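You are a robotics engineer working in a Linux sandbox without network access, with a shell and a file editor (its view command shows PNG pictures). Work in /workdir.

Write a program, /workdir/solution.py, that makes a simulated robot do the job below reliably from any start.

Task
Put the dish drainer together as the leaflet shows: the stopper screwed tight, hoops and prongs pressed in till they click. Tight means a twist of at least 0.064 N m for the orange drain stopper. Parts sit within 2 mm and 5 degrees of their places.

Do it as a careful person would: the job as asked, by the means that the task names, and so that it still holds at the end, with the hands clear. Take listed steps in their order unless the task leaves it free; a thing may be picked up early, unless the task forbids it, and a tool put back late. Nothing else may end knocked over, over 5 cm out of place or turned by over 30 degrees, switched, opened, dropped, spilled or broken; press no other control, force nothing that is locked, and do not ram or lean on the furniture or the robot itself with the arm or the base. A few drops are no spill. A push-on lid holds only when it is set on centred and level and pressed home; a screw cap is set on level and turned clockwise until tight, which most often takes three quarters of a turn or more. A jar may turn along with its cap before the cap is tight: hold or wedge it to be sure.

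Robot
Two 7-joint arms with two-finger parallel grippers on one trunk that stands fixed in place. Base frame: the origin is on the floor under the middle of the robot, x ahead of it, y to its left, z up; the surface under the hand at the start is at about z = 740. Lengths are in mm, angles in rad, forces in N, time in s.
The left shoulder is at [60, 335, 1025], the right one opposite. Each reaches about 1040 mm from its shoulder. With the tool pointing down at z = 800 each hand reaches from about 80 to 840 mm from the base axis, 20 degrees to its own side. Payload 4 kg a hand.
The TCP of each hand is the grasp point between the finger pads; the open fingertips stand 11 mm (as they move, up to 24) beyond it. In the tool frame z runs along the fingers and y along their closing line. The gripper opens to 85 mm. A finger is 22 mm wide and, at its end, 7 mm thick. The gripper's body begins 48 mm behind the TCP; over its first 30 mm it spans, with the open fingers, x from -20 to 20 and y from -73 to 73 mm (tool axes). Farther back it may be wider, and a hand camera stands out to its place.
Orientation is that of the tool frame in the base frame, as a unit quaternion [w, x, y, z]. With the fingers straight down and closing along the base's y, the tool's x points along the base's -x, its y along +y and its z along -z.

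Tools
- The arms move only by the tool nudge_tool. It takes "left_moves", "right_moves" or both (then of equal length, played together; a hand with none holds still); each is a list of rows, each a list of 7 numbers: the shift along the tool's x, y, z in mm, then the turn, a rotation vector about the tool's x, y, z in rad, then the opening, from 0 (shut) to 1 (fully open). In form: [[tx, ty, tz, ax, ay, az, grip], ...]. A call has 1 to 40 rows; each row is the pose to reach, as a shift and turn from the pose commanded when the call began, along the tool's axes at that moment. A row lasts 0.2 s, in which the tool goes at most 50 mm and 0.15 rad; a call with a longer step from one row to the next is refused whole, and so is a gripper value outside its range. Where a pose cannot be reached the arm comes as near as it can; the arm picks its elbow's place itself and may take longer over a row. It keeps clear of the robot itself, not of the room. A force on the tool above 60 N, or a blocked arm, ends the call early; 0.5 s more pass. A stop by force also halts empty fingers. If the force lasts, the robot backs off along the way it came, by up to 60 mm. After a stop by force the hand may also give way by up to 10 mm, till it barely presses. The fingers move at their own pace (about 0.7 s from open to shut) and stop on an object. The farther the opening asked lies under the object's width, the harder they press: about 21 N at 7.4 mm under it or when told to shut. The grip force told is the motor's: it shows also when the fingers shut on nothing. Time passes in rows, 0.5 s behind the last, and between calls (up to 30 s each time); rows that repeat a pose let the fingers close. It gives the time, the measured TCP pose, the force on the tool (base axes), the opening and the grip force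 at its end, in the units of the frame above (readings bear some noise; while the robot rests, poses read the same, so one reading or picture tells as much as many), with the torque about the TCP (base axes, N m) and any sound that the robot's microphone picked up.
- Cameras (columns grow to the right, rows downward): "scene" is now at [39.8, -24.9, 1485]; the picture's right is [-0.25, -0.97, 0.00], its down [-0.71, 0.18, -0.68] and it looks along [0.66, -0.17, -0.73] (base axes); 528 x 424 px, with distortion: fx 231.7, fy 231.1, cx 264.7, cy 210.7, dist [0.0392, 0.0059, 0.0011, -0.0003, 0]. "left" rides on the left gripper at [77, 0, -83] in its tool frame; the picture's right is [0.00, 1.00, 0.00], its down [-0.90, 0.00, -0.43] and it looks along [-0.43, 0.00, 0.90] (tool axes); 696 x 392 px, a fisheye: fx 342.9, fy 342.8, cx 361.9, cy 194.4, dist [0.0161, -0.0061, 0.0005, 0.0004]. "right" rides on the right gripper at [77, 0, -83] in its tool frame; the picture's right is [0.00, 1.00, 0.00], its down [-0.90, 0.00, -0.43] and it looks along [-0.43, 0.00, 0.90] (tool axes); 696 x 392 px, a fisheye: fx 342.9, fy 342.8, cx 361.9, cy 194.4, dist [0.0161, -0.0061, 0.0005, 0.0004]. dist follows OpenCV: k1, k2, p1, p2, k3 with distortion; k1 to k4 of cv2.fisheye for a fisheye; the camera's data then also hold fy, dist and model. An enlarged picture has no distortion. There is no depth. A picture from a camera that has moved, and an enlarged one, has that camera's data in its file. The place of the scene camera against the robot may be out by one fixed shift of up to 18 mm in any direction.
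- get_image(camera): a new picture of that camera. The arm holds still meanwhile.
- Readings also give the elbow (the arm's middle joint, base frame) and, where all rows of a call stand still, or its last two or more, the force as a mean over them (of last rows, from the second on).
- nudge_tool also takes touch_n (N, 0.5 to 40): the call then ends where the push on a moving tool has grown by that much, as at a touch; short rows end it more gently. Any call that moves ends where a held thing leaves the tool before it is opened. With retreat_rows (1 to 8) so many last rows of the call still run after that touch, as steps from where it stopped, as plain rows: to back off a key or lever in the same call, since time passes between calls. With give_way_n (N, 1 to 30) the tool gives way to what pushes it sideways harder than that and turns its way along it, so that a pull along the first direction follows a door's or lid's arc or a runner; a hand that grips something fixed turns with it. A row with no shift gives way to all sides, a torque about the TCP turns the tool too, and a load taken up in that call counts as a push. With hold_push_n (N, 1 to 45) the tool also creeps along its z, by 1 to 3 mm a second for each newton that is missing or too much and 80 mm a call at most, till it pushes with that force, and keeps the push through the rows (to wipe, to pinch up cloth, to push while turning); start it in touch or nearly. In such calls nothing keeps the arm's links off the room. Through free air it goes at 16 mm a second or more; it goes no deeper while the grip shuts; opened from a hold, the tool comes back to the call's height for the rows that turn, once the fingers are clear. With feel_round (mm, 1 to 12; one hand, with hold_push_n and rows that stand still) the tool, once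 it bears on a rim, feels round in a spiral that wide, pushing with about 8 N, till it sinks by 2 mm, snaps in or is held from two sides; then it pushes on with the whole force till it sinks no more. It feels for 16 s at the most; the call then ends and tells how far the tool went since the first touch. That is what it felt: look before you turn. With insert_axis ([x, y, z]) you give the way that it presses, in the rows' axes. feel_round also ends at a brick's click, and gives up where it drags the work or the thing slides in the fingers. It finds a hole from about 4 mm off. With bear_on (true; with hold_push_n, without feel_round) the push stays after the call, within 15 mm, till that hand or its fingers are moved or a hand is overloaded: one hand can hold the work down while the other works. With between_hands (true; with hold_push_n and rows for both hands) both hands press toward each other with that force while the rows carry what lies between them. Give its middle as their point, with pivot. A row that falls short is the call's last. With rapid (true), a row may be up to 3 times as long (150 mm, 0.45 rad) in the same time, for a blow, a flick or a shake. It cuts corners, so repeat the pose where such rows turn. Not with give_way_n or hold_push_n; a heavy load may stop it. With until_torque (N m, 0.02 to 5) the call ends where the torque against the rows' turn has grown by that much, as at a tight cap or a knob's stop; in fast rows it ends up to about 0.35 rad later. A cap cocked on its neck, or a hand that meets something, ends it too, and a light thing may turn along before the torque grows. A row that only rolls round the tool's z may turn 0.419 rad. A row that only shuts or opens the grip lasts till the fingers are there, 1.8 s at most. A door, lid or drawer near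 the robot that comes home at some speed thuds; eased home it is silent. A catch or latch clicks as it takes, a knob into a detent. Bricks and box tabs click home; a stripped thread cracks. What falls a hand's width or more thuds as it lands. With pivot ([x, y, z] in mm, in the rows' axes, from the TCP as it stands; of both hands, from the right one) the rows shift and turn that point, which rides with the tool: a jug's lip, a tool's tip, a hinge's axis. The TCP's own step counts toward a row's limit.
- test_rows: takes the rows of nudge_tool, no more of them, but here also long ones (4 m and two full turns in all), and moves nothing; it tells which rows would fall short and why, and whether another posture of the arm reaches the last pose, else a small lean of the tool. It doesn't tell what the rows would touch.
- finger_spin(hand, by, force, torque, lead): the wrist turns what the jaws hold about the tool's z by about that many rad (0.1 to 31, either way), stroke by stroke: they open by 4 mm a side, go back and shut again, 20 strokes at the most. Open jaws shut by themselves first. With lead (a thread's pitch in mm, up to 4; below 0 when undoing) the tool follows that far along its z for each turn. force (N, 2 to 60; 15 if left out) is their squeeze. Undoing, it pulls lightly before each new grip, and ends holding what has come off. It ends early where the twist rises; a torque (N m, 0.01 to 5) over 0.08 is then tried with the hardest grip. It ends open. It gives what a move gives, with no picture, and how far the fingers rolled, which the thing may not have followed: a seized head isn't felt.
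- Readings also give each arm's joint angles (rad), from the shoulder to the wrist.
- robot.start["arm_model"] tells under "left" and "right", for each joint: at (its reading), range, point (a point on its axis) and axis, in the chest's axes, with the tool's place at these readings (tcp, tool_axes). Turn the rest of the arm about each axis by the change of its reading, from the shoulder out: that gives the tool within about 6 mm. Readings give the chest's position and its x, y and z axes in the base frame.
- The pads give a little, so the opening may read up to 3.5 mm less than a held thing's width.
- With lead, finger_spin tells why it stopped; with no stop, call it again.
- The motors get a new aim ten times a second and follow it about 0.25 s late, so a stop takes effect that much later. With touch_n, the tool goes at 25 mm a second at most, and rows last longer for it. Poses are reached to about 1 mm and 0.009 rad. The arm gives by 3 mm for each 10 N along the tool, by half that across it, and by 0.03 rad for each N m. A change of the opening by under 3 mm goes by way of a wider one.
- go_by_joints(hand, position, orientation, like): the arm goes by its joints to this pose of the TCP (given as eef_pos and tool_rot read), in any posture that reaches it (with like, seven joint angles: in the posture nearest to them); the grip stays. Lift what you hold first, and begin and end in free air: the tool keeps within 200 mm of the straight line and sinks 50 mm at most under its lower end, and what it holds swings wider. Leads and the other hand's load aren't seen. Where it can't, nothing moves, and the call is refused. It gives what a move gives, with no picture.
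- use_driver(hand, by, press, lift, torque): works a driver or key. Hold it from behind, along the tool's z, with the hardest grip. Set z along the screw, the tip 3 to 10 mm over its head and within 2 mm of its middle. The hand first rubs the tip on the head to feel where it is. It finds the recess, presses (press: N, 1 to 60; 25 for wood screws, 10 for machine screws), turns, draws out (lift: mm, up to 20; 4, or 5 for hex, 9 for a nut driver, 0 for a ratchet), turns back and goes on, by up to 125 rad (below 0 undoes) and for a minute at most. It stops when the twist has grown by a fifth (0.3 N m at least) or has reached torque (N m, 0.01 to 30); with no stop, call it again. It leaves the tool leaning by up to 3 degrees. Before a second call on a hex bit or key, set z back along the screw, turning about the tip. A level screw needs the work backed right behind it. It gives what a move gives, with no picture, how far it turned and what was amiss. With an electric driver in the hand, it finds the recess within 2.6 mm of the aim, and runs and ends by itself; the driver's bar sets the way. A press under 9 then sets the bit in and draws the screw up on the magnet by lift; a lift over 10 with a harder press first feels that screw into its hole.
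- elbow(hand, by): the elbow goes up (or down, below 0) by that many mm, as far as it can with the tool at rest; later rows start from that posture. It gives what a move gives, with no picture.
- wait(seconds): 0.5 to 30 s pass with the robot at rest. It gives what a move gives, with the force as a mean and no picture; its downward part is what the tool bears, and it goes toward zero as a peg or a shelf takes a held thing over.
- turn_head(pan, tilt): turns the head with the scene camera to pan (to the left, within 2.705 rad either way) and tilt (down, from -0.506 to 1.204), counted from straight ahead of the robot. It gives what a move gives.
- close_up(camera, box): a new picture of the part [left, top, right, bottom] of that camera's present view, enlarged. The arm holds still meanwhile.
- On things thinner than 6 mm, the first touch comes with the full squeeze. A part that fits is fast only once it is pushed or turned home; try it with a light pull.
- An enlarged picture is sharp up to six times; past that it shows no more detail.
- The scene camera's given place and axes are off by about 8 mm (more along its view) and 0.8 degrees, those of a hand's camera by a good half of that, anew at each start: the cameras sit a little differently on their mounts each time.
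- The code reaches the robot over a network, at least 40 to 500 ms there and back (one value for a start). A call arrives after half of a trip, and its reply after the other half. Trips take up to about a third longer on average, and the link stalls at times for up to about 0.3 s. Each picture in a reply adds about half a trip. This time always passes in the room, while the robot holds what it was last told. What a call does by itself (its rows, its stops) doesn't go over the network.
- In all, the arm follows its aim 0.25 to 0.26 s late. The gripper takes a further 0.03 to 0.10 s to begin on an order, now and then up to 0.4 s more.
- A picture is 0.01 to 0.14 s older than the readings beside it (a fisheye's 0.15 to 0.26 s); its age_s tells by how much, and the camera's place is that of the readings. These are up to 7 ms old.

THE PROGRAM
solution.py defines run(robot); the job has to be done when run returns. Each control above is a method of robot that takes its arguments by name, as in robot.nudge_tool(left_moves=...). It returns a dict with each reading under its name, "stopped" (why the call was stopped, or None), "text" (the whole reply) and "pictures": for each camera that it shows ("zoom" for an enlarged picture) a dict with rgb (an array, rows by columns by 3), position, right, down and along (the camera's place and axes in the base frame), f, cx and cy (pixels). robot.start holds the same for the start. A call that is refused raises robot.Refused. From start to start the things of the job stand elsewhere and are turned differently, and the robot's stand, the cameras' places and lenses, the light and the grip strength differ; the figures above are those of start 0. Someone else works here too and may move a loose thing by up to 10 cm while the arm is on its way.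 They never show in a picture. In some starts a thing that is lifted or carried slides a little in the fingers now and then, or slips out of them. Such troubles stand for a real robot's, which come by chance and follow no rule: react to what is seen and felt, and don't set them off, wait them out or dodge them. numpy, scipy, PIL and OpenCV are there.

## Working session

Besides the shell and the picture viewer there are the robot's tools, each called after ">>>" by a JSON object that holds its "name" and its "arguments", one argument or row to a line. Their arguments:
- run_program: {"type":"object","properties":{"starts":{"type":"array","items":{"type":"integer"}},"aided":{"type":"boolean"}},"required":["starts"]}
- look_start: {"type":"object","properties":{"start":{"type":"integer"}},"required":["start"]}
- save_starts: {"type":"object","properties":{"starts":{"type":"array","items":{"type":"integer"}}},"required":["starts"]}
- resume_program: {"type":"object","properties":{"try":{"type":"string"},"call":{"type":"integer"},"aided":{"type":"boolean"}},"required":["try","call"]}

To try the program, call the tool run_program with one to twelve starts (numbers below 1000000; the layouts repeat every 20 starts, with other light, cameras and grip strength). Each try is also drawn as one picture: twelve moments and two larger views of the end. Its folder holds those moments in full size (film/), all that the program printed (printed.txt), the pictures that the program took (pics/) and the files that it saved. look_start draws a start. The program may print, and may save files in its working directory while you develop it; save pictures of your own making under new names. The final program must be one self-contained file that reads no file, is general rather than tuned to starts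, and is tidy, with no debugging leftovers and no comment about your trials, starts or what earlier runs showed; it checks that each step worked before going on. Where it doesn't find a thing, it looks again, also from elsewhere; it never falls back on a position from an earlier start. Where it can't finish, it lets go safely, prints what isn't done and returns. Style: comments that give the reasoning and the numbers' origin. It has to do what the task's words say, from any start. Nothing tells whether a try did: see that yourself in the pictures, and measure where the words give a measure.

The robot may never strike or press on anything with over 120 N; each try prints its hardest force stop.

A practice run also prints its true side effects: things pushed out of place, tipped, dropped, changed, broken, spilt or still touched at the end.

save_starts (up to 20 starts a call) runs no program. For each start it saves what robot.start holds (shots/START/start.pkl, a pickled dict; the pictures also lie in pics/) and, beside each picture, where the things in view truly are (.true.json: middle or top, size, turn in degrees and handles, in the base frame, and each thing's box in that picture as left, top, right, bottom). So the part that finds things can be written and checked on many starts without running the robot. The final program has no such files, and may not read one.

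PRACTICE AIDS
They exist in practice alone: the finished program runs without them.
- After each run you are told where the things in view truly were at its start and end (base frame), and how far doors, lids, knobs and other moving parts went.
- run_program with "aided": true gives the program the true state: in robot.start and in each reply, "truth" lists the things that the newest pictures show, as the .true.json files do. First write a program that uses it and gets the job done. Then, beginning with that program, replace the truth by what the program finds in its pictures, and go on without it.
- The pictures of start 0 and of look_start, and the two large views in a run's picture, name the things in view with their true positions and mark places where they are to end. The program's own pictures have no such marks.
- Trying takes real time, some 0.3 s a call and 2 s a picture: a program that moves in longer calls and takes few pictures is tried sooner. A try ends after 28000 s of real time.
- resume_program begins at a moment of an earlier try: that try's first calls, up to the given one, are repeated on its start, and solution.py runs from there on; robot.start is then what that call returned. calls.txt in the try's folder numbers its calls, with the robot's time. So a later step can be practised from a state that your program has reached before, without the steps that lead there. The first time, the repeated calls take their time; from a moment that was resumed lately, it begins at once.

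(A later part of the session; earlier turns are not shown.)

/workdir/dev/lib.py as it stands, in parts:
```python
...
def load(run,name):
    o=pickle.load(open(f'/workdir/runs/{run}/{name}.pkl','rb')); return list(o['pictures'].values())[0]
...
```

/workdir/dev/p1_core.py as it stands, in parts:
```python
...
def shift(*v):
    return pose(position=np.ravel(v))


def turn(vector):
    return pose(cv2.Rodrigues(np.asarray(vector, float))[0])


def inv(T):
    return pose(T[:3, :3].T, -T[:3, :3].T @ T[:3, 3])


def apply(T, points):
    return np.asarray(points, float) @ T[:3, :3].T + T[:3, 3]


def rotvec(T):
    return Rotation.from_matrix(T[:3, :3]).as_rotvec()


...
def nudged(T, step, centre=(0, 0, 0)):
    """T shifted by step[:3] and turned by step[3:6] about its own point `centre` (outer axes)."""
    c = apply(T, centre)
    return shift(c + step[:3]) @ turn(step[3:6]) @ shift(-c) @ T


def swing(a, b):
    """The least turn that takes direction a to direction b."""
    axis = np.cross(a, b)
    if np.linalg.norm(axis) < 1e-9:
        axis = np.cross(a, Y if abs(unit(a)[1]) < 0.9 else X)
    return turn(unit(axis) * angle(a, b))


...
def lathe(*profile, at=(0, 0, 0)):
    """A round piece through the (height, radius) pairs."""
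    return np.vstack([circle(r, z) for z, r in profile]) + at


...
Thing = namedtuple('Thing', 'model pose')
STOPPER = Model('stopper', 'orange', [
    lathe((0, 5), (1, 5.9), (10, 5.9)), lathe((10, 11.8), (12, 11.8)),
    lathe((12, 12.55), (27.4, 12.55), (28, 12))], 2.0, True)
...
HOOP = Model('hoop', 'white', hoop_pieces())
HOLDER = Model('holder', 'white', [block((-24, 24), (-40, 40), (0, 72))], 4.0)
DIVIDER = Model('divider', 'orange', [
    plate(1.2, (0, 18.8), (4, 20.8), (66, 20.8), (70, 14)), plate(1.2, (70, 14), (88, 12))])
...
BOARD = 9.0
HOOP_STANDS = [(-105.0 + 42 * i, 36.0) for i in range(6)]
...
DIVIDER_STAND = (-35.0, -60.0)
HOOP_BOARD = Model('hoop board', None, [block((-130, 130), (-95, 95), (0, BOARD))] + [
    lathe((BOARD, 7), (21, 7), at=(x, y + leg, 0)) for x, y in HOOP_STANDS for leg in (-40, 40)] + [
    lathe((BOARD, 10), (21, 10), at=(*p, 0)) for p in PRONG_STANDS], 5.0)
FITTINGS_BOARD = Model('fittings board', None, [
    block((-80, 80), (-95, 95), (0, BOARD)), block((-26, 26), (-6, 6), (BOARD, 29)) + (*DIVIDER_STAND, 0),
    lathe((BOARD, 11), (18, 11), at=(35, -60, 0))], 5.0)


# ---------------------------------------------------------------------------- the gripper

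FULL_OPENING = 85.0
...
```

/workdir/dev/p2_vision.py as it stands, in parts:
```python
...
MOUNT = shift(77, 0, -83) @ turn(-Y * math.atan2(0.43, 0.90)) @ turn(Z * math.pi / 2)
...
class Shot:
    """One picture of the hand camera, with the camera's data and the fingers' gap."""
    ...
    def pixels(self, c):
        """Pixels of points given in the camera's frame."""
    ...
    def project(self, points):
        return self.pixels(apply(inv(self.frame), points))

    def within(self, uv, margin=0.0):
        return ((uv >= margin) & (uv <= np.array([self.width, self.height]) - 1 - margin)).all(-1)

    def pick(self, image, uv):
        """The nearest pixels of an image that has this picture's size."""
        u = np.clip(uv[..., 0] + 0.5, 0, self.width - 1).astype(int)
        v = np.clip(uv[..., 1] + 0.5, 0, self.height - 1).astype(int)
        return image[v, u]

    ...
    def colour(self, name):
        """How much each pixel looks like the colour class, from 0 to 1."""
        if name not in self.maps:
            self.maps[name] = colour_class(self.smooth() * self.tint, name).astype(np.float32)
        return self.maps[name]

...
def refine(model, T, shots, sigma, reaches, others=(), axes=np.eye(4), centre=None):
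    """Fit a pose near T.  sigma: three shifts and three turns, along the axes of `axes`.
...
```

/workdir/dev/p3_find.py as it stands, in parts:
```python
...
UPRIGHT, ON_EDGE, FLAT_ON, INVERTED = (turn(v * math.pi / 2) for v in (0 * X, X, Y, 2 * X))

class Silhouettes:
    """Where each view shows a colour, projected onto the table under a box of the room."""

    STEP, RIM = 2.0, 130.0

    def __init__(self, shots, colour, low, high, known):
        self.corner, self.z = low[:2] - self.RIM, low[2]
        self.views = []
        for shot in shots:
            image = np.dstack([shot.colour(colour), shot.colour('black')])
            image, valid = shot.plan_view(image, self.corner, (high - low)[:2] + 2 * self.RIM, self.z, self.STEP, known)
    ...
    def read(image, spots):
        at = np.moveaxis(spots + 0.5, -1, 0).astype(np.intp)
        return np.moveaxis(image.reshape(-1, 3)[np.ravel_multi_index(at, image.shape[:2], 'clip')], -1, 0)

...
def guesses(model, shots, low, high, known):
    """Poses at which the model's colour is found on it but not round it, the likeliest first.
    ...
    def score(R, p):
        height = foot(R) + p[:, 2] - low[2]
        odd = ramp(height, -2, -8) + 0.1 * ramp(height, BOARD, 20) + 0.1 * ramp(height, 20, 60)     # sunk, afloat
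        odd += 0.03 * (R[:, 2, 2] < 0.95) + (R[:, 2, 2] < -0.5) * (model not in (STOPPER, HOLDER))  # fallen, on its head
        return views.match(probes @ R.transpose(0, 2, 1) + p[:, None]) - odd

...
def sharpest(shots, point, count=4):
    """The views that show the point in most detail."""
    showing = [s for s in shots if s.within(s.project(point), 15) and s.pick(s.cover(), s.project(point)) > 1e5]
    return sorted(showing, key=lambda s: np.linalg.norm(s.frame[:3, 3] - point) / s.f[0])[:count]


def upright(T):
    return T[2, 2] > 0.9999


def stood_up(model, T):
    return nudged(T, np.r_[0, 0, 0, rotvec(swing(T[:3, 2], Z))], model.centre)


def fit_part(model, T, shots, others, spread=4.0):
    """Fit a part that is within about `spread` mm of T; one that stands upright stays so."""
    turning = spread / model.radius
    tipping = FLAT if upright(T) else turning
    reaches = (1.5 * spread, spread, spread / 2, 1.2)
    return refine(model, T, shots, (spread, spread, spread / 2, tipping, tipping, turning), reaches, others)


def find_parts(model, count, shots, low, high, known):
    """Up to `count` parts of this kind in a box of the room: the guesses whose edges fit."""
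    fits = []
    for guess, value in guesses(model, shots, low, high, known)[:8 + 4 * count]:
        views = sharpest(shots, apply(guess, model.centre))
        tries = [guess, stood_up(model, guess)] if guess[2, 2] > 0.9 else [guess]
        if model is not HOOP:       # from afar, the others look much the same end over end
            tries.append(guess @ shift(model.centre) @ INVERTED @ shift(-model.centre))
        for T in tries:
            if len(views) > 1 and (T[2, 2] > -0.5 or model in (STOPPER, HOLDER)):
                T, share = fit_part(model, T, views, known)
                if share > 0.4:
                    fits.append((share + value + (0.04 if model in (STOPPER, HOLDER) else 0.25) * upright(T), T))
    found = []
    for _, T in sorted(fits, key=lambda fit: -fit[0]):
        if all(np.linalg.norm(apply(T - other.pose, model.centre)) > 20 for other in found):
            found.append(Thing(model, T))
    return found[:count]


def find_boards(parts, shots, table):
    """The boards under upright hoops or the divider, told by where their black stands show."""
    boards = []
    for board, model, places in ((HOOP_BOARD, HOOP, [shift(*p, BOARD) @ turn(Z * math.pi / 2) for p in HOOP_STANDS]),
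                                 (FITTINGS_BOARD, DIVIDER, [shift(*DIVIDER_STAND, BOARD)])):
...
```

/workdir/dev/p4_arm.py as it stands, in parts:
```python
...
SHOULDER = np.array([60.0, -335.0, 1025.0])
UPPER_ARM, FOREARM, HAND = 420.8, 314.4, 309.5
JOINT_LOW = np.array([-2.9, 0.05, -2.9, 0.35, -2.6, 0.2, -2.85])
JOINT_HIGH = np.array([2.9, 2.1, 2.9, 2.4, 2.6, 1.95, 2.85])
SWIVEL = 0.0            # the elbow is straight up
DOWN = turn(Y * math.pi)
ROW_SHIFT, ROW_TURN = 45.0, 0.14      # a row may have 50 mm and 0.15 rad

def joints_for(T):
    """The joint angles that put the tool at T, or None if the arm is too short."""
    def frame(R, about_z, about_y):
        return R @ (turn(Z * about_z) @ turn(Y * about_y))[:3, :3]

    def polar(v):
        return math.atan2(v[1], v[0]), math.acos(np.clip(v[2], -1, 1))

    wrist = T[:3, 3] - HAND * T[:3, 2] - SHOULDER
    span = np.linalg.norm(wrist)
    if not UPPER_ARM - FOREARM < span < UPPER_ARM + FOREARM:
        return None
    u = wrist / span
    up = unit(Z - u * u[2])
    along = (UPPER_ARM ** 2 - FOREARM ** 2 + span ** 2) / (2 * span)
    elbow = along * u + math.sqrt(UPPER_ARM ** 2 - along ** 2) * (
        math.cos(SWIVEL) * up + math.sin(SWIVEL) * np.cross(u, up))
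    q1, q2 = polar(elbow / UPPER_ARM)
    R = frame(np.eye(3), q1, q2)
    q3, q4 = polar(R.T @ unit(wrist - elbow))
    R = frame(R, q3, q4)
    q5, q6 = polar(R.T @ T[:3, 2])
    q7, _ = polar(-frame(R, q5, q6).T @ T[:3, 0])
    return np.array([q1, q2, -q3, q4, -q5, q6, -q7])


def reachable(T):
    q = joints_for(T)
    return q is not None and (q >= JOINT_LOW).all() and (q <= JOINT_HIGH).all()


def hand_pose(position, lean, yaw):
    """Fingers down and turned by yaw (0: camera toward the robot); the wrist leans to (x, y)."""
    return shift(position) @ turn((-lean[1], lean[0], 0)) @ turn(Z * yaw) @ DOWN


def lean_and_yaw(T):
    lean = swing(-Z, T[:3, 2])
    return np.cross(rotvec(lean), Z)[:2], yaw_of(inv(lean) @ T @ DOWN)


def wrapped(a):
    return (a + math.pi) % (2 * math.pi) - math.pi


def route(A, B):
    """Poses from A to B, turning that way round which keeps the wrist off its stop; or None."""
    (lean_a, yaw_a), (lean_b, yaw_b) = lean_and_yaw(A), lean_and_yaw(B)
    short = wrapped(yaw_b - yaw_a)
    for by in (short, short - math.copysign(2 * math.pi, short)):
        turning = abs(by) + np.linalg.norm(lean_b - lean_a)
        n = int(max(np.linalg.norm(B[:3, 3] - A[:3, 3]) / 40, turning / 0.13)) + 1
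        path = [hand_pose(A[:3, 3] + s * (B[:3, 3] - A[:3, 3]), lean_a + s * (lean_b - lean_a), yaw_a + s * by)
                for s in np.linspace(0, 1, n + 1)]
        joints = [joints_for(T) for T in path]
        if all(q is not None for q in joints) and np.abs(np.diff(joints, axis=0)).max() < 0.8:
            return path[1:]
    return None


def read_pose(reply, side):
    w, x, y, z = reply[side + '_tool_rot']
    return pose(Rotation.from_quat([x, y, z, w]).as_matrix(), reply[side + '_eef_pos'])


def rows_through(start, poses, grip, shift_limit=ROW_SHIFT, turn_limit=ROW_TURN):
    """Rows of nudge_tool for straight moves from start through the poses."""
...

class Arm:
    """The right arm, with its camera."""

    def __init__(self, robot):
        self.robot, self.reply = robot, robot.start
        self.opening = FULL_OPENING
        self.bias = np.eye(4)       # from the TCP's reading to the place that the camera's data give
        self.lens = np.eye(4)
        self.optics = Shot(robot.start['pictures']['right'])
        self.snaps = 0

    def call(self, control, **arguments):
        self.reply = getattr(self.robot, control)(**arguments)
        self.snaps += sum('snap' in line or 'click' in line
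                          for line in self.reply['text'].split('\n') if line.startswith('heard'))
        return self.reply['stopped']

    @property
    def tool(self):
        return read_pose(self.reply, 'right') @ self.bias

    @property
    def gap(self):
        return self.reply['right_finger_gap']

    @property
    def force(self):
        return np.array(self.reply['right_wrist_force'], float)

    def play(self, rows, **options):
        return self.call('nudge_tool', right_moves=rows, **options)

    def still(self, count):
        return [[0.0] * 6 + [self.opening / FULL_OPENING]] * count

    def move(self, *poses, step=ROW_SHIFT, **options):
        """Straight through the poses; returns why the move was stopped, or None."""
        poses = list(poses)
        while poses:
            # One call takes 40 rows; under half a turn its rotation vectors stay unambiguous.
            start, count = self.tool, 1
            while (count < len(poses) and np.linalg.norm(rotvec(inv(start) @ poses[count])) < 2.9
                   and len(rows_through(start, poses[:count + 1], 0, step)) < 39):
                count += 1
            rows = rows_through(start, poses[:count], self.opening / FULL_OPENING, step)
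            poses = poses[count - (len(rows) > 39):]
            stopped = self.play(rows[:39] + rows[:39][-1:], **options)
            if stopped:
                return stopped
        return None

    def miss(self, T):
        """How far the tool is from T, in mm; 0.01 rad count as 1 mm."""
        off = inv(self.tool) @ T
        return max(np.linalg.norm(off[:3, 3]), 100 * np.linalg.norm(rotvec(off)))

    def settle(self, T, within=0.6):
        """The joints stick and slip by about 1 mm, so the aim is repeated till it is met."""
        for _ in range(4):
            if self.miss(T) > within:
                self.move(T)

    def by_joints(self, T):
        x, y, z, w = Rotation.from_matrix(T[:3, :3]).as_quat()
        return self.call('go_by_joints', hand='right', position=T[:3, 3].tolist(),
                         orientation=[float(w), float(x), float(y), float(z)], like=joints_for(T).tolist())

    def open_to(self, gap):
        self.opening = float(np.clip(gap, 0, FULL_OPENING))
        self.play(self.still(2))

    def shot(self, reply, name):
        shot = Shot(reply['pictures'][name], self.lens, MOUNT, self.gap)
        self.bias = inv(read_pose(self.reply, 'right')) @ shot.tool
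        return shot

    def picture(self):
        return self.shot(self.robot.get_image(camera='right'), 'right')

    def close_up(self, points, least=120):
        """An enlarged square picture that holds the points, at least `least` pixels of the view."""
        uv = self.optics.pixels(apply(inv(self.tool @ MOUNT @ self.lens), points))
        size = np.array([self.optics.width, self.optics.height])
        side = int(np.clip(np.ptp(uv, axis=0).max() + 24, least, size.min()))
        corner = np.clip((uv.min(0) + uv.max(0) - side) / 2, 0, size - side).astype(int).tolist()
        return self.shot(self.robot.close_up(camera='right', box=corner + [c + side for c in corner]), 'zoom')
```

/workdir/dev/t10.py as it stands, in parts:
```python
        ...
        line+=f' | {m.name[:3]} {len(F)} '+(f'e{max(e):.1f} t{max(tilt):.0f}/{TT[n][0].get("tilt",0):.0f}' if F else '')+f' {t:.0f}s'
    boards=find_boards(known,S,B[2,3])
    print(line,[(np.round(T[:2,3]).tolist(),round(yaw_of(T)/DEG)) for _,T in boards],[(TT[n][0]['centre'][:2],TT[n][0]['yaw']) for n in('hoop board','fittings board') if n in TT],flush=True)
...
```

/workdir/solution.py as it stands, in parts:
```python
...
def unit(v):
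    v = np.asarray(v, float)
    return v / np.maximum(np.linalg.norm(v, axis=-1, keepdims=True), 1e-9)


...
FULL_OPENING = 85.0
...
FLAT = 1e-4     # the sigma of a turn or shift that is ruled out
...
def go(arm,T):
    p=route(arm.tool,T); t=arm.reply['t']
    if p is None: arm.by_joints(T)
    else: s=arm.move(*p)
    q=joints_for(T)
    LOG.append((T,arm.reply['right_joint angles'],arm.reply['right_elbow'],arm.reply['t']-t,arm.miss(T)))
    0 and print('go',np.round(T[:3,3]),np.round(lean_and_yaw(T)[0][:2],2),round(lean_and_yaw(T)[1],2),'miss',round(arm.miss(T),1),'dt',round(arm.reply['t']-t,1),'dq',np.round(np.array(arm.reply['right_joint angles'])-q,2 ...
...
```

```bash
cd /workdir/dev; python3 - <<'E'
s=open('p3_find.py').read()
s=s[:s.index('def upright(')]+'''def upright(T):
    return T[2, 2] > 0.9999


def fit_part(model, T, shots, others, spread=4.0):
    """Fit a part that is within about `spread` mm of T; one that stands upright stays so."""
    turning = spread / model.radius
    rising, tipping = (0.7, FLAT) if upright(T) else (spread / 2, turning)
    reaches = (1.5 * spread, spread, spread / 2, 1.2)
    return refine(model, T, shots, (spread, spread, rising, tipping, tipping, turning), reaches, others)


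def variants(model, guess, table):
    """Poses that look much like the guess from afar, each with a bonus for how usual it is."""
    found = [(guess, 0.0), (guess @ shift(model.centre) @ INVERTED @ shift(-model.centre), 0.0)]
    if model not in SELF_STANDING:
        found = [(T, bonus) for T, bonus in found if T[2, 2] > -0.5]
    for T, _ in list(found):
        if T[2, 2] > 0.9:
            T = nudged(T, np.r_[0, 0, 0, rotvec(swing(T[:3, 2], Z))], model.centre)
            heights = (0.0, BOARD) if model in SELF_STANDING else (BOARD,)
            found += [(shift(0, 0, table + h - T[2, 3]) @ T, 0.05 if model in SELF_STANDING else 0.25)
                      for h in heights if abs(table + h - T[2, 3]) < 12] + [(T, 0.02)]
    return found


def find_parts(model, count, shots, low, high, known):
    """Up to `count` parts of this kind in a box over the table: the guesses whose edges fit."""
    fits = []
    for guess, value in guesses(model, shots, low, high, known)[:6 + 4 * count]:
        views = sharpest(shots, apply(guess, model.centre))
        for T, bonus in variants(model, guess, low[2]) if len(views) > 1 else ():
            T, share = fit_part(model, T, views, known)
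            if share > 0.4:
                fits.append((share + value + bonus, T))
    found = []
    for _, T in sorted(fits, key=lambda fit: -fit[0]):
        if all(np.linalg.norm(apply(T - other.pose, model.centre)) > 20 for other in found):
            found.append(Thing(model, T))
    return found[:count]


def find_board(board, model, places, parts, shots, table):
    """The board under the parts of one kind that stand in its places, or None.

    Which place a part has, and which way round, is told by where the black stands show."""
    def shown(colour, spots):
        seen = [(s.within(s.project(spots)), s.pick(s.colour(colour), s.project(spots))) for s in shots]
        return sum(ok * value for ok, value in seen) / np.maximum(sum(ok for ok, _ in seen), 1)

    def likeness(T):
        stands = apply(T, [piece.mean(0) for piece in board.pieces[1:]])
        return shown('wood', apply(T, 0.8 * board.pieces[0])).mean() - shown('wood', stands).mean()

    tries = [T @ half @ inv(place) for kind, T in parts for half in model.turns for place in places
             if kind is model and upright(T) and abs(T[2, 3] - table - BOARD) < 3]
    return Thing(board, max(tries, key=likeness)) if tries else None
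'''
s=s.replace("(model not in (STOPPER, HOLDER))","(model not in SELF_STANDING)")
s=s.replace("\n\nclass Silhouettes:","SELF_STANDING = (STOPPER, HOLDER)       # the others stand only in a stand or socket\n\n\nclass Silhouettes:",1).replace("2 * X))\nSELF","2 * X))\nSELF")
open('p3_find.py','w').write(s)
s=open('p1_core.py').read()
s=s.replace('''    lathe((BOARD, 11), (18, 11), at=(35, -60, 0))], 5.0)
''','''    lathe((BOARD, 11), (18, 11), at=(35, -60, 0))], 5.0)
# Each board, the parts that tell where it is, and their places on it.
BOARDS = [(HOOP_BOARD, HOOP, [shift(*p, BOARD) @ turn(Z * math.pi / 2) for p in HOOP_STANDS]),
          (FITTINGS_BOARD, DIVIDER, [shift(*DIVIDER_STAND, BOARD)])]
''')
open('p1_core.py','w').write(s)
s=open('t10.py').read().replace("boards=find_boards(known,S,B[2,3])","boards=[b for b in (find_board(*x,known,S,B[2,3]) for x in BOARDS) if b]")
open('t10.py','w').write(s)
E
python3 t10.py | cut -c1-230
```

```text
start0 | pro 4 e1.8 t0/0 4s | div 1 e1.2 t0/0 2s | sto 1 e0.9 t0/0 2s | hol 1 e2.0 t6/7 4s | hoo 4 e1.1 t0/0 8s [([586.0, 105.0], -85), ([623.0, -531.0], -90)] [([585.0, 106.0], -85.0), ([623.0, -528.0], -88.0)]
start11 | pro 4 e0.9 t0/0 3s | div 1 e0.9 t0/0 2s | sto 1 e0.6 t0/0 2s | hol 1 e6.0 t0/8 3s | hoo 6 e0.7 t0/0 7s [([382.0, 72.0], -86), ([385.0, -586.0], -105)] [([384.0, 72.0], -86.0), ([384.0, -586.0], -106.0)]
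start12 | pro 4 e1.0 t0/0 3s | div 0  2s | sto 1 e2.9 t61/65 2s | hol 1 e2.7 t0/0 4s | hoo 6 e2.7 t0/0 7s [([467.0, 141.0], 79)] [([391.0, 113.0], -100.0), ([394.0, -534.0], -74.0)]
start5 | pro 4 e1.6 t0/0 3s | div 1 e0.9 t0/0 2s | sto 1 e1.5 t91/90 3s | hol 1 e1.5 t0/0 4s | hoo 6 e1.8 t0/0 8s [([401.0, 155.0], -83), ([387.0, -429.0], -99)] [([404.0, 155.0], -83.0), ([388.0, -430.0], -98.0)]
start101 | pro 4 e1.4 t0/0 3s | div 1 e0.8 t0/0 2s | sto 1 e0.5 t0/0 2s | hol 1 e0.3 t0/0 4s | hoo 5 e1.7 t0/0 7s [([515.0, 129.0], -86), ([488.0, -525.0], -91)] [([517.0, 129.0], -86.0), ([488.0, -524.0], -91.0)]
start103 | pro 4 e1.7 t0/0 3s | div 1 e3.7 t0/0 2s | sto 1 e1.3 t0/0 2s | hol 1 e1.2 t0/0 4s | hoo 6 e38.9 t0/0 6s [([436.0, 154.0], -76), ([441.0, -461.0], -88)] [([437.0, 156.0], -76.0), ([440.0, -457.0], -88.0)]
start104 | pro 4 e1.0 t0/0 3s | div 1 e2.2 t0/0 2s | sto 1 e0.4 t0/0 2s | hol 1 e2.5 t0/0 4s | hoo 6 e2.1 t0/0 7s [([711.0, 103.0], -81), ([735.0, -513.0], -83)] [([712.0, 104.0], -81.0), ([733.0, -514.0], -85.0)]
start108 | pro 4 e1.6 t0/0 3s | div 1 e0.7 t0/0 2s | sto 1 e0.4 t0/0 2s | hol 1 e1.9 t8/8 3s | hoo 6 e1.9 t0/0 7s [([398.0, 84.0], -93), ([392.0, -571.0], -88)] [([399.0, 85.0], -94.0), ([393.0, -566.0], -83.0)]
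start110 | pro 4 e3.5 t0/0 3s | div 1 e9.8 t0/0 2s | sto 1 e0.8 t0/0 2s | hol 1 e2.3 t12/13 4s | hoo 5 e1.8 t0/0 6s [([416.0, 20.0], -81)] [([411.0, 63.0], -81.0), ([391.0, -553.0], -80.0)]
start117 | pro 4 e2.8 t0/0 3s | div 1 e1.3 t0/0 2s | sto 1 e1.3 t13/0 2s | hol 1 e1.6 t0/0 4s | hoo 6 e270.7 t87/0 7s [([384.0, 106.0], -85), ([385.0, -506.0], -107)] [([388.0, 106.0], -85.0), ([387.0, -507.0], -107.0)]
start118 | pro 4 e1.9 t0/0 3s | div 1 e1.9 t0/0 2s | sto 1 e2.3 t176/180 2s | hol 1 e2.7 t2/0 4s | hoo 5 e1.6 t0/0 7s [([466.0, 70.0], -87), ([447.0, -524.0], -80)] [([467.0, 72.0], -87.0), ([446.0, -523.0], -80.0)]
start119 | pro 4 e1.0 t0/0 3s | div 1 e1.5 t0/0 2s | sto 1 e0.7 t0/0 2s | hol 1 e1.4 t12/11 3s | hoo 5 e1.3 t0/0 7s [([514.0, 63.0], -86), ([486.0, -553.0], -82)] [([516.0, 63.0], -86.0), ([488.0, -550.0], -80.0)]
```

```bash
cd /workdir/dev
python3 - <<'E'
s=open('p4_arm.py').read()
old=s[s.index("def reachable(T):"):s.index("def hand_pose(")]
new='''def reachable(T):
    q = joints_for(T)
    return q is not None and (q >= JOINT_LOW).all() and (q <= JOINT_HIGH).all()


def within_reach(T):
    """T, drawn level toward the shoulder if the arm is too short for it."""
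    wrist = T[:3, 3] - HAND * T[:3, 2] - SHOULDER
    beyond = math.hypot(*wrist[:2]) - math.sqrt(max(REACH ** 2 - wrist[2] ** 2, 0))
    return shift(-max(beyond, 0) * unit(wrist * (1, 1, 0))) @ T


'''
s=s.replace(old,new)
s=s.replace("JOINT_LOW =","REACH = 723.0           # from the shoulder to the wrist, with the elbow still bent by 0.35\nJOINT_LOW =",1)
s=s.replace("SWIVEL = 0.0            # the elbow is straight up\n","")
s=s.replace('''    elbow = along * u + math.sqrt(UPPER_ARM ** 2 - along ** 2) * (
        math.cos(SWIVEL) * up + math.sin(SWIVEL) * np.cross(u, up))
''','''    elbow = along * u + math.sqrt(UPPER_ARM ** 2 - along ** 2) * up
''').replace('"""The joint angles that put the tool at T, or None if the arm is too short."""','"""The joint angles that put the tool at T with the elbow up, or None if the arm is too short."""')
old=s[s.index("def route(A, B):"):s.index("def read_pose(")]
new='''def route(A, B):
    """Poses from A to B, turning that way round which keeps the wrist off its stop."""
    (lean_a, yaw_a), (lean_b, yaw_b) = lean_and_yaw(A), lean_and_yaw(B)

    def path(by):
        turning = abs(by) + np.linalg.norm(lean_b - lean_a)
        n = int(max(np.linalg.norm(B[:3, 3] - A[:3, 3]) / 40, turning / 0.13)) + 1
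        return [within_reach(hand_pose(A[:3, 3] + s * (B[:3, 3] - A[:3, 3]), lean_a + s * (lean_b - lean_a),
                                       yaw_a + s * by)) for s in np.linspace(0, 1, n + 1)]

    def wrist_travel(poses):
        return np.abs(np.diff([joints_for(T)[6] for T in poses])).sum()

    short = wrapped(yaw_b - yaw_a)
    return min(path(short), path(short - math.copysign(2 * math.pi, short)), key=wrist_travel)[1:]


'''
s=s.replace(old,new)
old=s[s.index("class Arm:"):]
new='''class Arm:
    """The right arm, with its camera."""

    def __init__(self, robot):
        self.robot, self.reply = robot, robot.start
        self.opening = FULL_OPENING
        self.bias = np.eye(4)       # from the TCP's reading to the place that the camera's data give
        self.lens, self.tint = np.eye(4), 1.0
        self.optics = Shot(robot.start['pictures']['right'], FULL_OPENING)
        self.snaps = 0

    def call(self, control, **arguments):
        self.reply = getattr(self.robot, control)(**arguments)
        self.snaps += sum(line.count('snap') + line.count('click')
                          for line in self.reply['text'].split('\\n') if line.startswith('heard'))
        return self.reply['stopped']

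    @property
    def tool(self):
        return read_pose(self.reply, 'right') @ self.bias

    @property
    def gap(self):
        return self.reply['right_finger_gap']

    @property
    def force(self):
        return np.array(self.reply['right_wrist_force'], float)

    def play(self, rows, **options):
        return self.call('nudge_tool', right_moves=rows, **options)

    def still(self, count):
        return [[0.0] * 6 + [self.opening / FULL_OPENING]] * count

    def move(self, *poses, step=ROW_SHIFT, **options):
        """Straight through the poses; returns why the move was stopped, or None."""
        poses = list(poses)
        while poses:
            # One call takes 40 rows; under half a turn its rotation vectors stay unambiguous.
            start, count = self.tool, 1
            while (count < len(poses) and np.linalg.norm(rotvec(inv(start) @ poses[count])) < 2.9
                   and len(rows_through(start, poses[:count + 1], 0, step)) < 39):
                count += 1
            rows = rows_through(start, poses[:count], self.opening / FULL_OPENING, step)
            poses = poses[count - (len(rows) > 39):]
            stopped = self.play(rows[:39] + rows[:39][-1:], **options)
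            if stopped:
                return stopped
        return None

    def miss(self, T):
        """How far the tool is from T, in mm; 0.01 rad count as 1 mm."""
        off = inv(self.tool) @ T
        return max(np.linalg.norm(off[:3, 3]), 100 * np.linalg.norm(rotvec(off)))

    def settle(self, T, within=0.8):
        """The joints stick and slip by about 1 mm, so the aim is repeated till it is met."""
        for _ in range(4):
            if self.miss(T) > within:
                self.move(T, touch_n=8)

    def relax(self):
        """Give way to what presses on the tool, so that the arm doesn't spring when it lets go."""
        for _ in range(3):
            if np.linalg.norm(self.force) > 3:
                T = self.tool
                self.move(T @ shift(GIVE * (T[:3, :3].T @ self.force)))

    def open_to(self, gap):
        self.opening = float(np.clip(gap, 0, FULL_OPENING))
        self.play(self.still(2))

    def shot(self, picture):
        shot = Shot(picture, self.gap, self.lens, self.tint)
        self.bias = inv(read_pose(self.reply, 'right')) @ shot.tool
        return shot

    def picture(self):
        return self.shot(self.robot.get_image(camera='right')['pictures']['right'])

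    def close_up(self, points, least=120):
        """An enlarged square picture that holds the points, at least `least` pixels of the view."""
        uv = self.optics.pixels(apply(inv(self.tool @ MOUNT @ self.lens), points))
        size = np.array([self.optics.width, self.optics.height])
        side = int(np.clip(np.ptp(uv, axis=0).max() + 24, least, size.min()))
        corner = np.clip((uv.min(0) + uv.max(0) - side) / 2, 0, size - side).astype(int).tolist()
        reply = self.robot.close_up(camera='right', box=corner + [c + side for c in corner])
        return self.shot(reply['pictures']['zoom'])

    def look(self, points):
        """The whole view and a close-up, taken again if the arm crept between the two."""
        for _ in range(3):
            shots = [self.picture(), self.close_up(points)]
            if np.linalg.norm(shots[0].tool - shots[1].tool) < 0.4:
                break
        return shots
'''
s=s.replace(old,new)
s=s.replace("ROW_SHIFT, ROW_TURN =","GIVE = np.array([0.15, 0.15, 0.3])      # mm per N, along the tool's axes\nROW_SHIFT, ROW_TURN =",1)
open('p4_arm.py','w').write(s)
E
grep -n "zoom\|given" p2_vision.py | head; python3 - <<'E'
import pickle,numpy as np
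D=pickle.load(open('/workdir/runs/009_start0/data.pkl','rb'))
for d in D[1:5]: print(d['tag'],{k:(np.round(v,3).tolist() if k not in('rgb','model') else (v.shape if k=='rgb' else v)) for k,v in d['picture'].items()})
E
```

```text
17:        self.given = pose(Rotation.from_matrix(axes).as_matrix(), picture['position'])
18:        self.tool, self.gap = self.given @ inv(MOUNT), gap
26:        """lens: the camera's true pose in its given frame.  tint: gains for red, green and blue."""
27:        self.frame, self.tint, self.maps = self.given @ lens, tint, {}
30:        """Pixels of points given in the camera's frame."""
60:        """Depth picture of what may hide other things: the fingers and the given (model, pose)s."""
351:            return [inv(s.given @ L) @ B for s in shots]
cal0 {'position': [602.8, -81.7, 989.8], 'right': [0.226, 0.864, -0.45], 'down': [0.835, 0.066, 0.546], 'along': [0.501, -0.499, -0.707], 'f': 342.9, 'cx': 361.9, 'cy': 194.4, 'fy': 342.8, 'dist': [0.016, -0.006, 0.0, 0.0], 'model': 'fisheye', 'age_s': 0.212, 'rgb': (392, 696, 3)}
cal0 {'position': [602.7, -81.8, 989.8], 'right': [0.226, 0.864, -0.449], 'down': [0.835, 0.066, 0.546], 'along': [0.501, -0.499, -0.707], 'f': 561.8, 'cx': 332.9, 'cy': 401.6, 'age_s': 0.196, 'rgb': (696, 696, 3)}
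cal1 {'position': [529.7, -157.7, 989.1], 'right': [0.821, 0.269, 0.503], 'down': [-0.018, -0.87, 0.493], 'along': [0.57, -0.414, -0.71], 'f': 342.9, 'cx': 361.9, 'cy': 194.4, 'fy': 342.8, 'dist': [0.016, -0.006, 0.0, 0.0], 'model': 'fisheye', 'age_s': 0.203, 'rgb': (392, 696, 3)}
cal1 {'position': [529.7, -157.6, 989.0], 'right': [0.821, 0.269, 0.503], 'down': [-0.017, -0.87, 0.494], 'along': [0.57, -0.414, -0.71], 'f': 543.0, 'cx': 382.7, 'cy': 390.9, 'age_s': 0.21, 'rgb': (696, 696, 3)}
```

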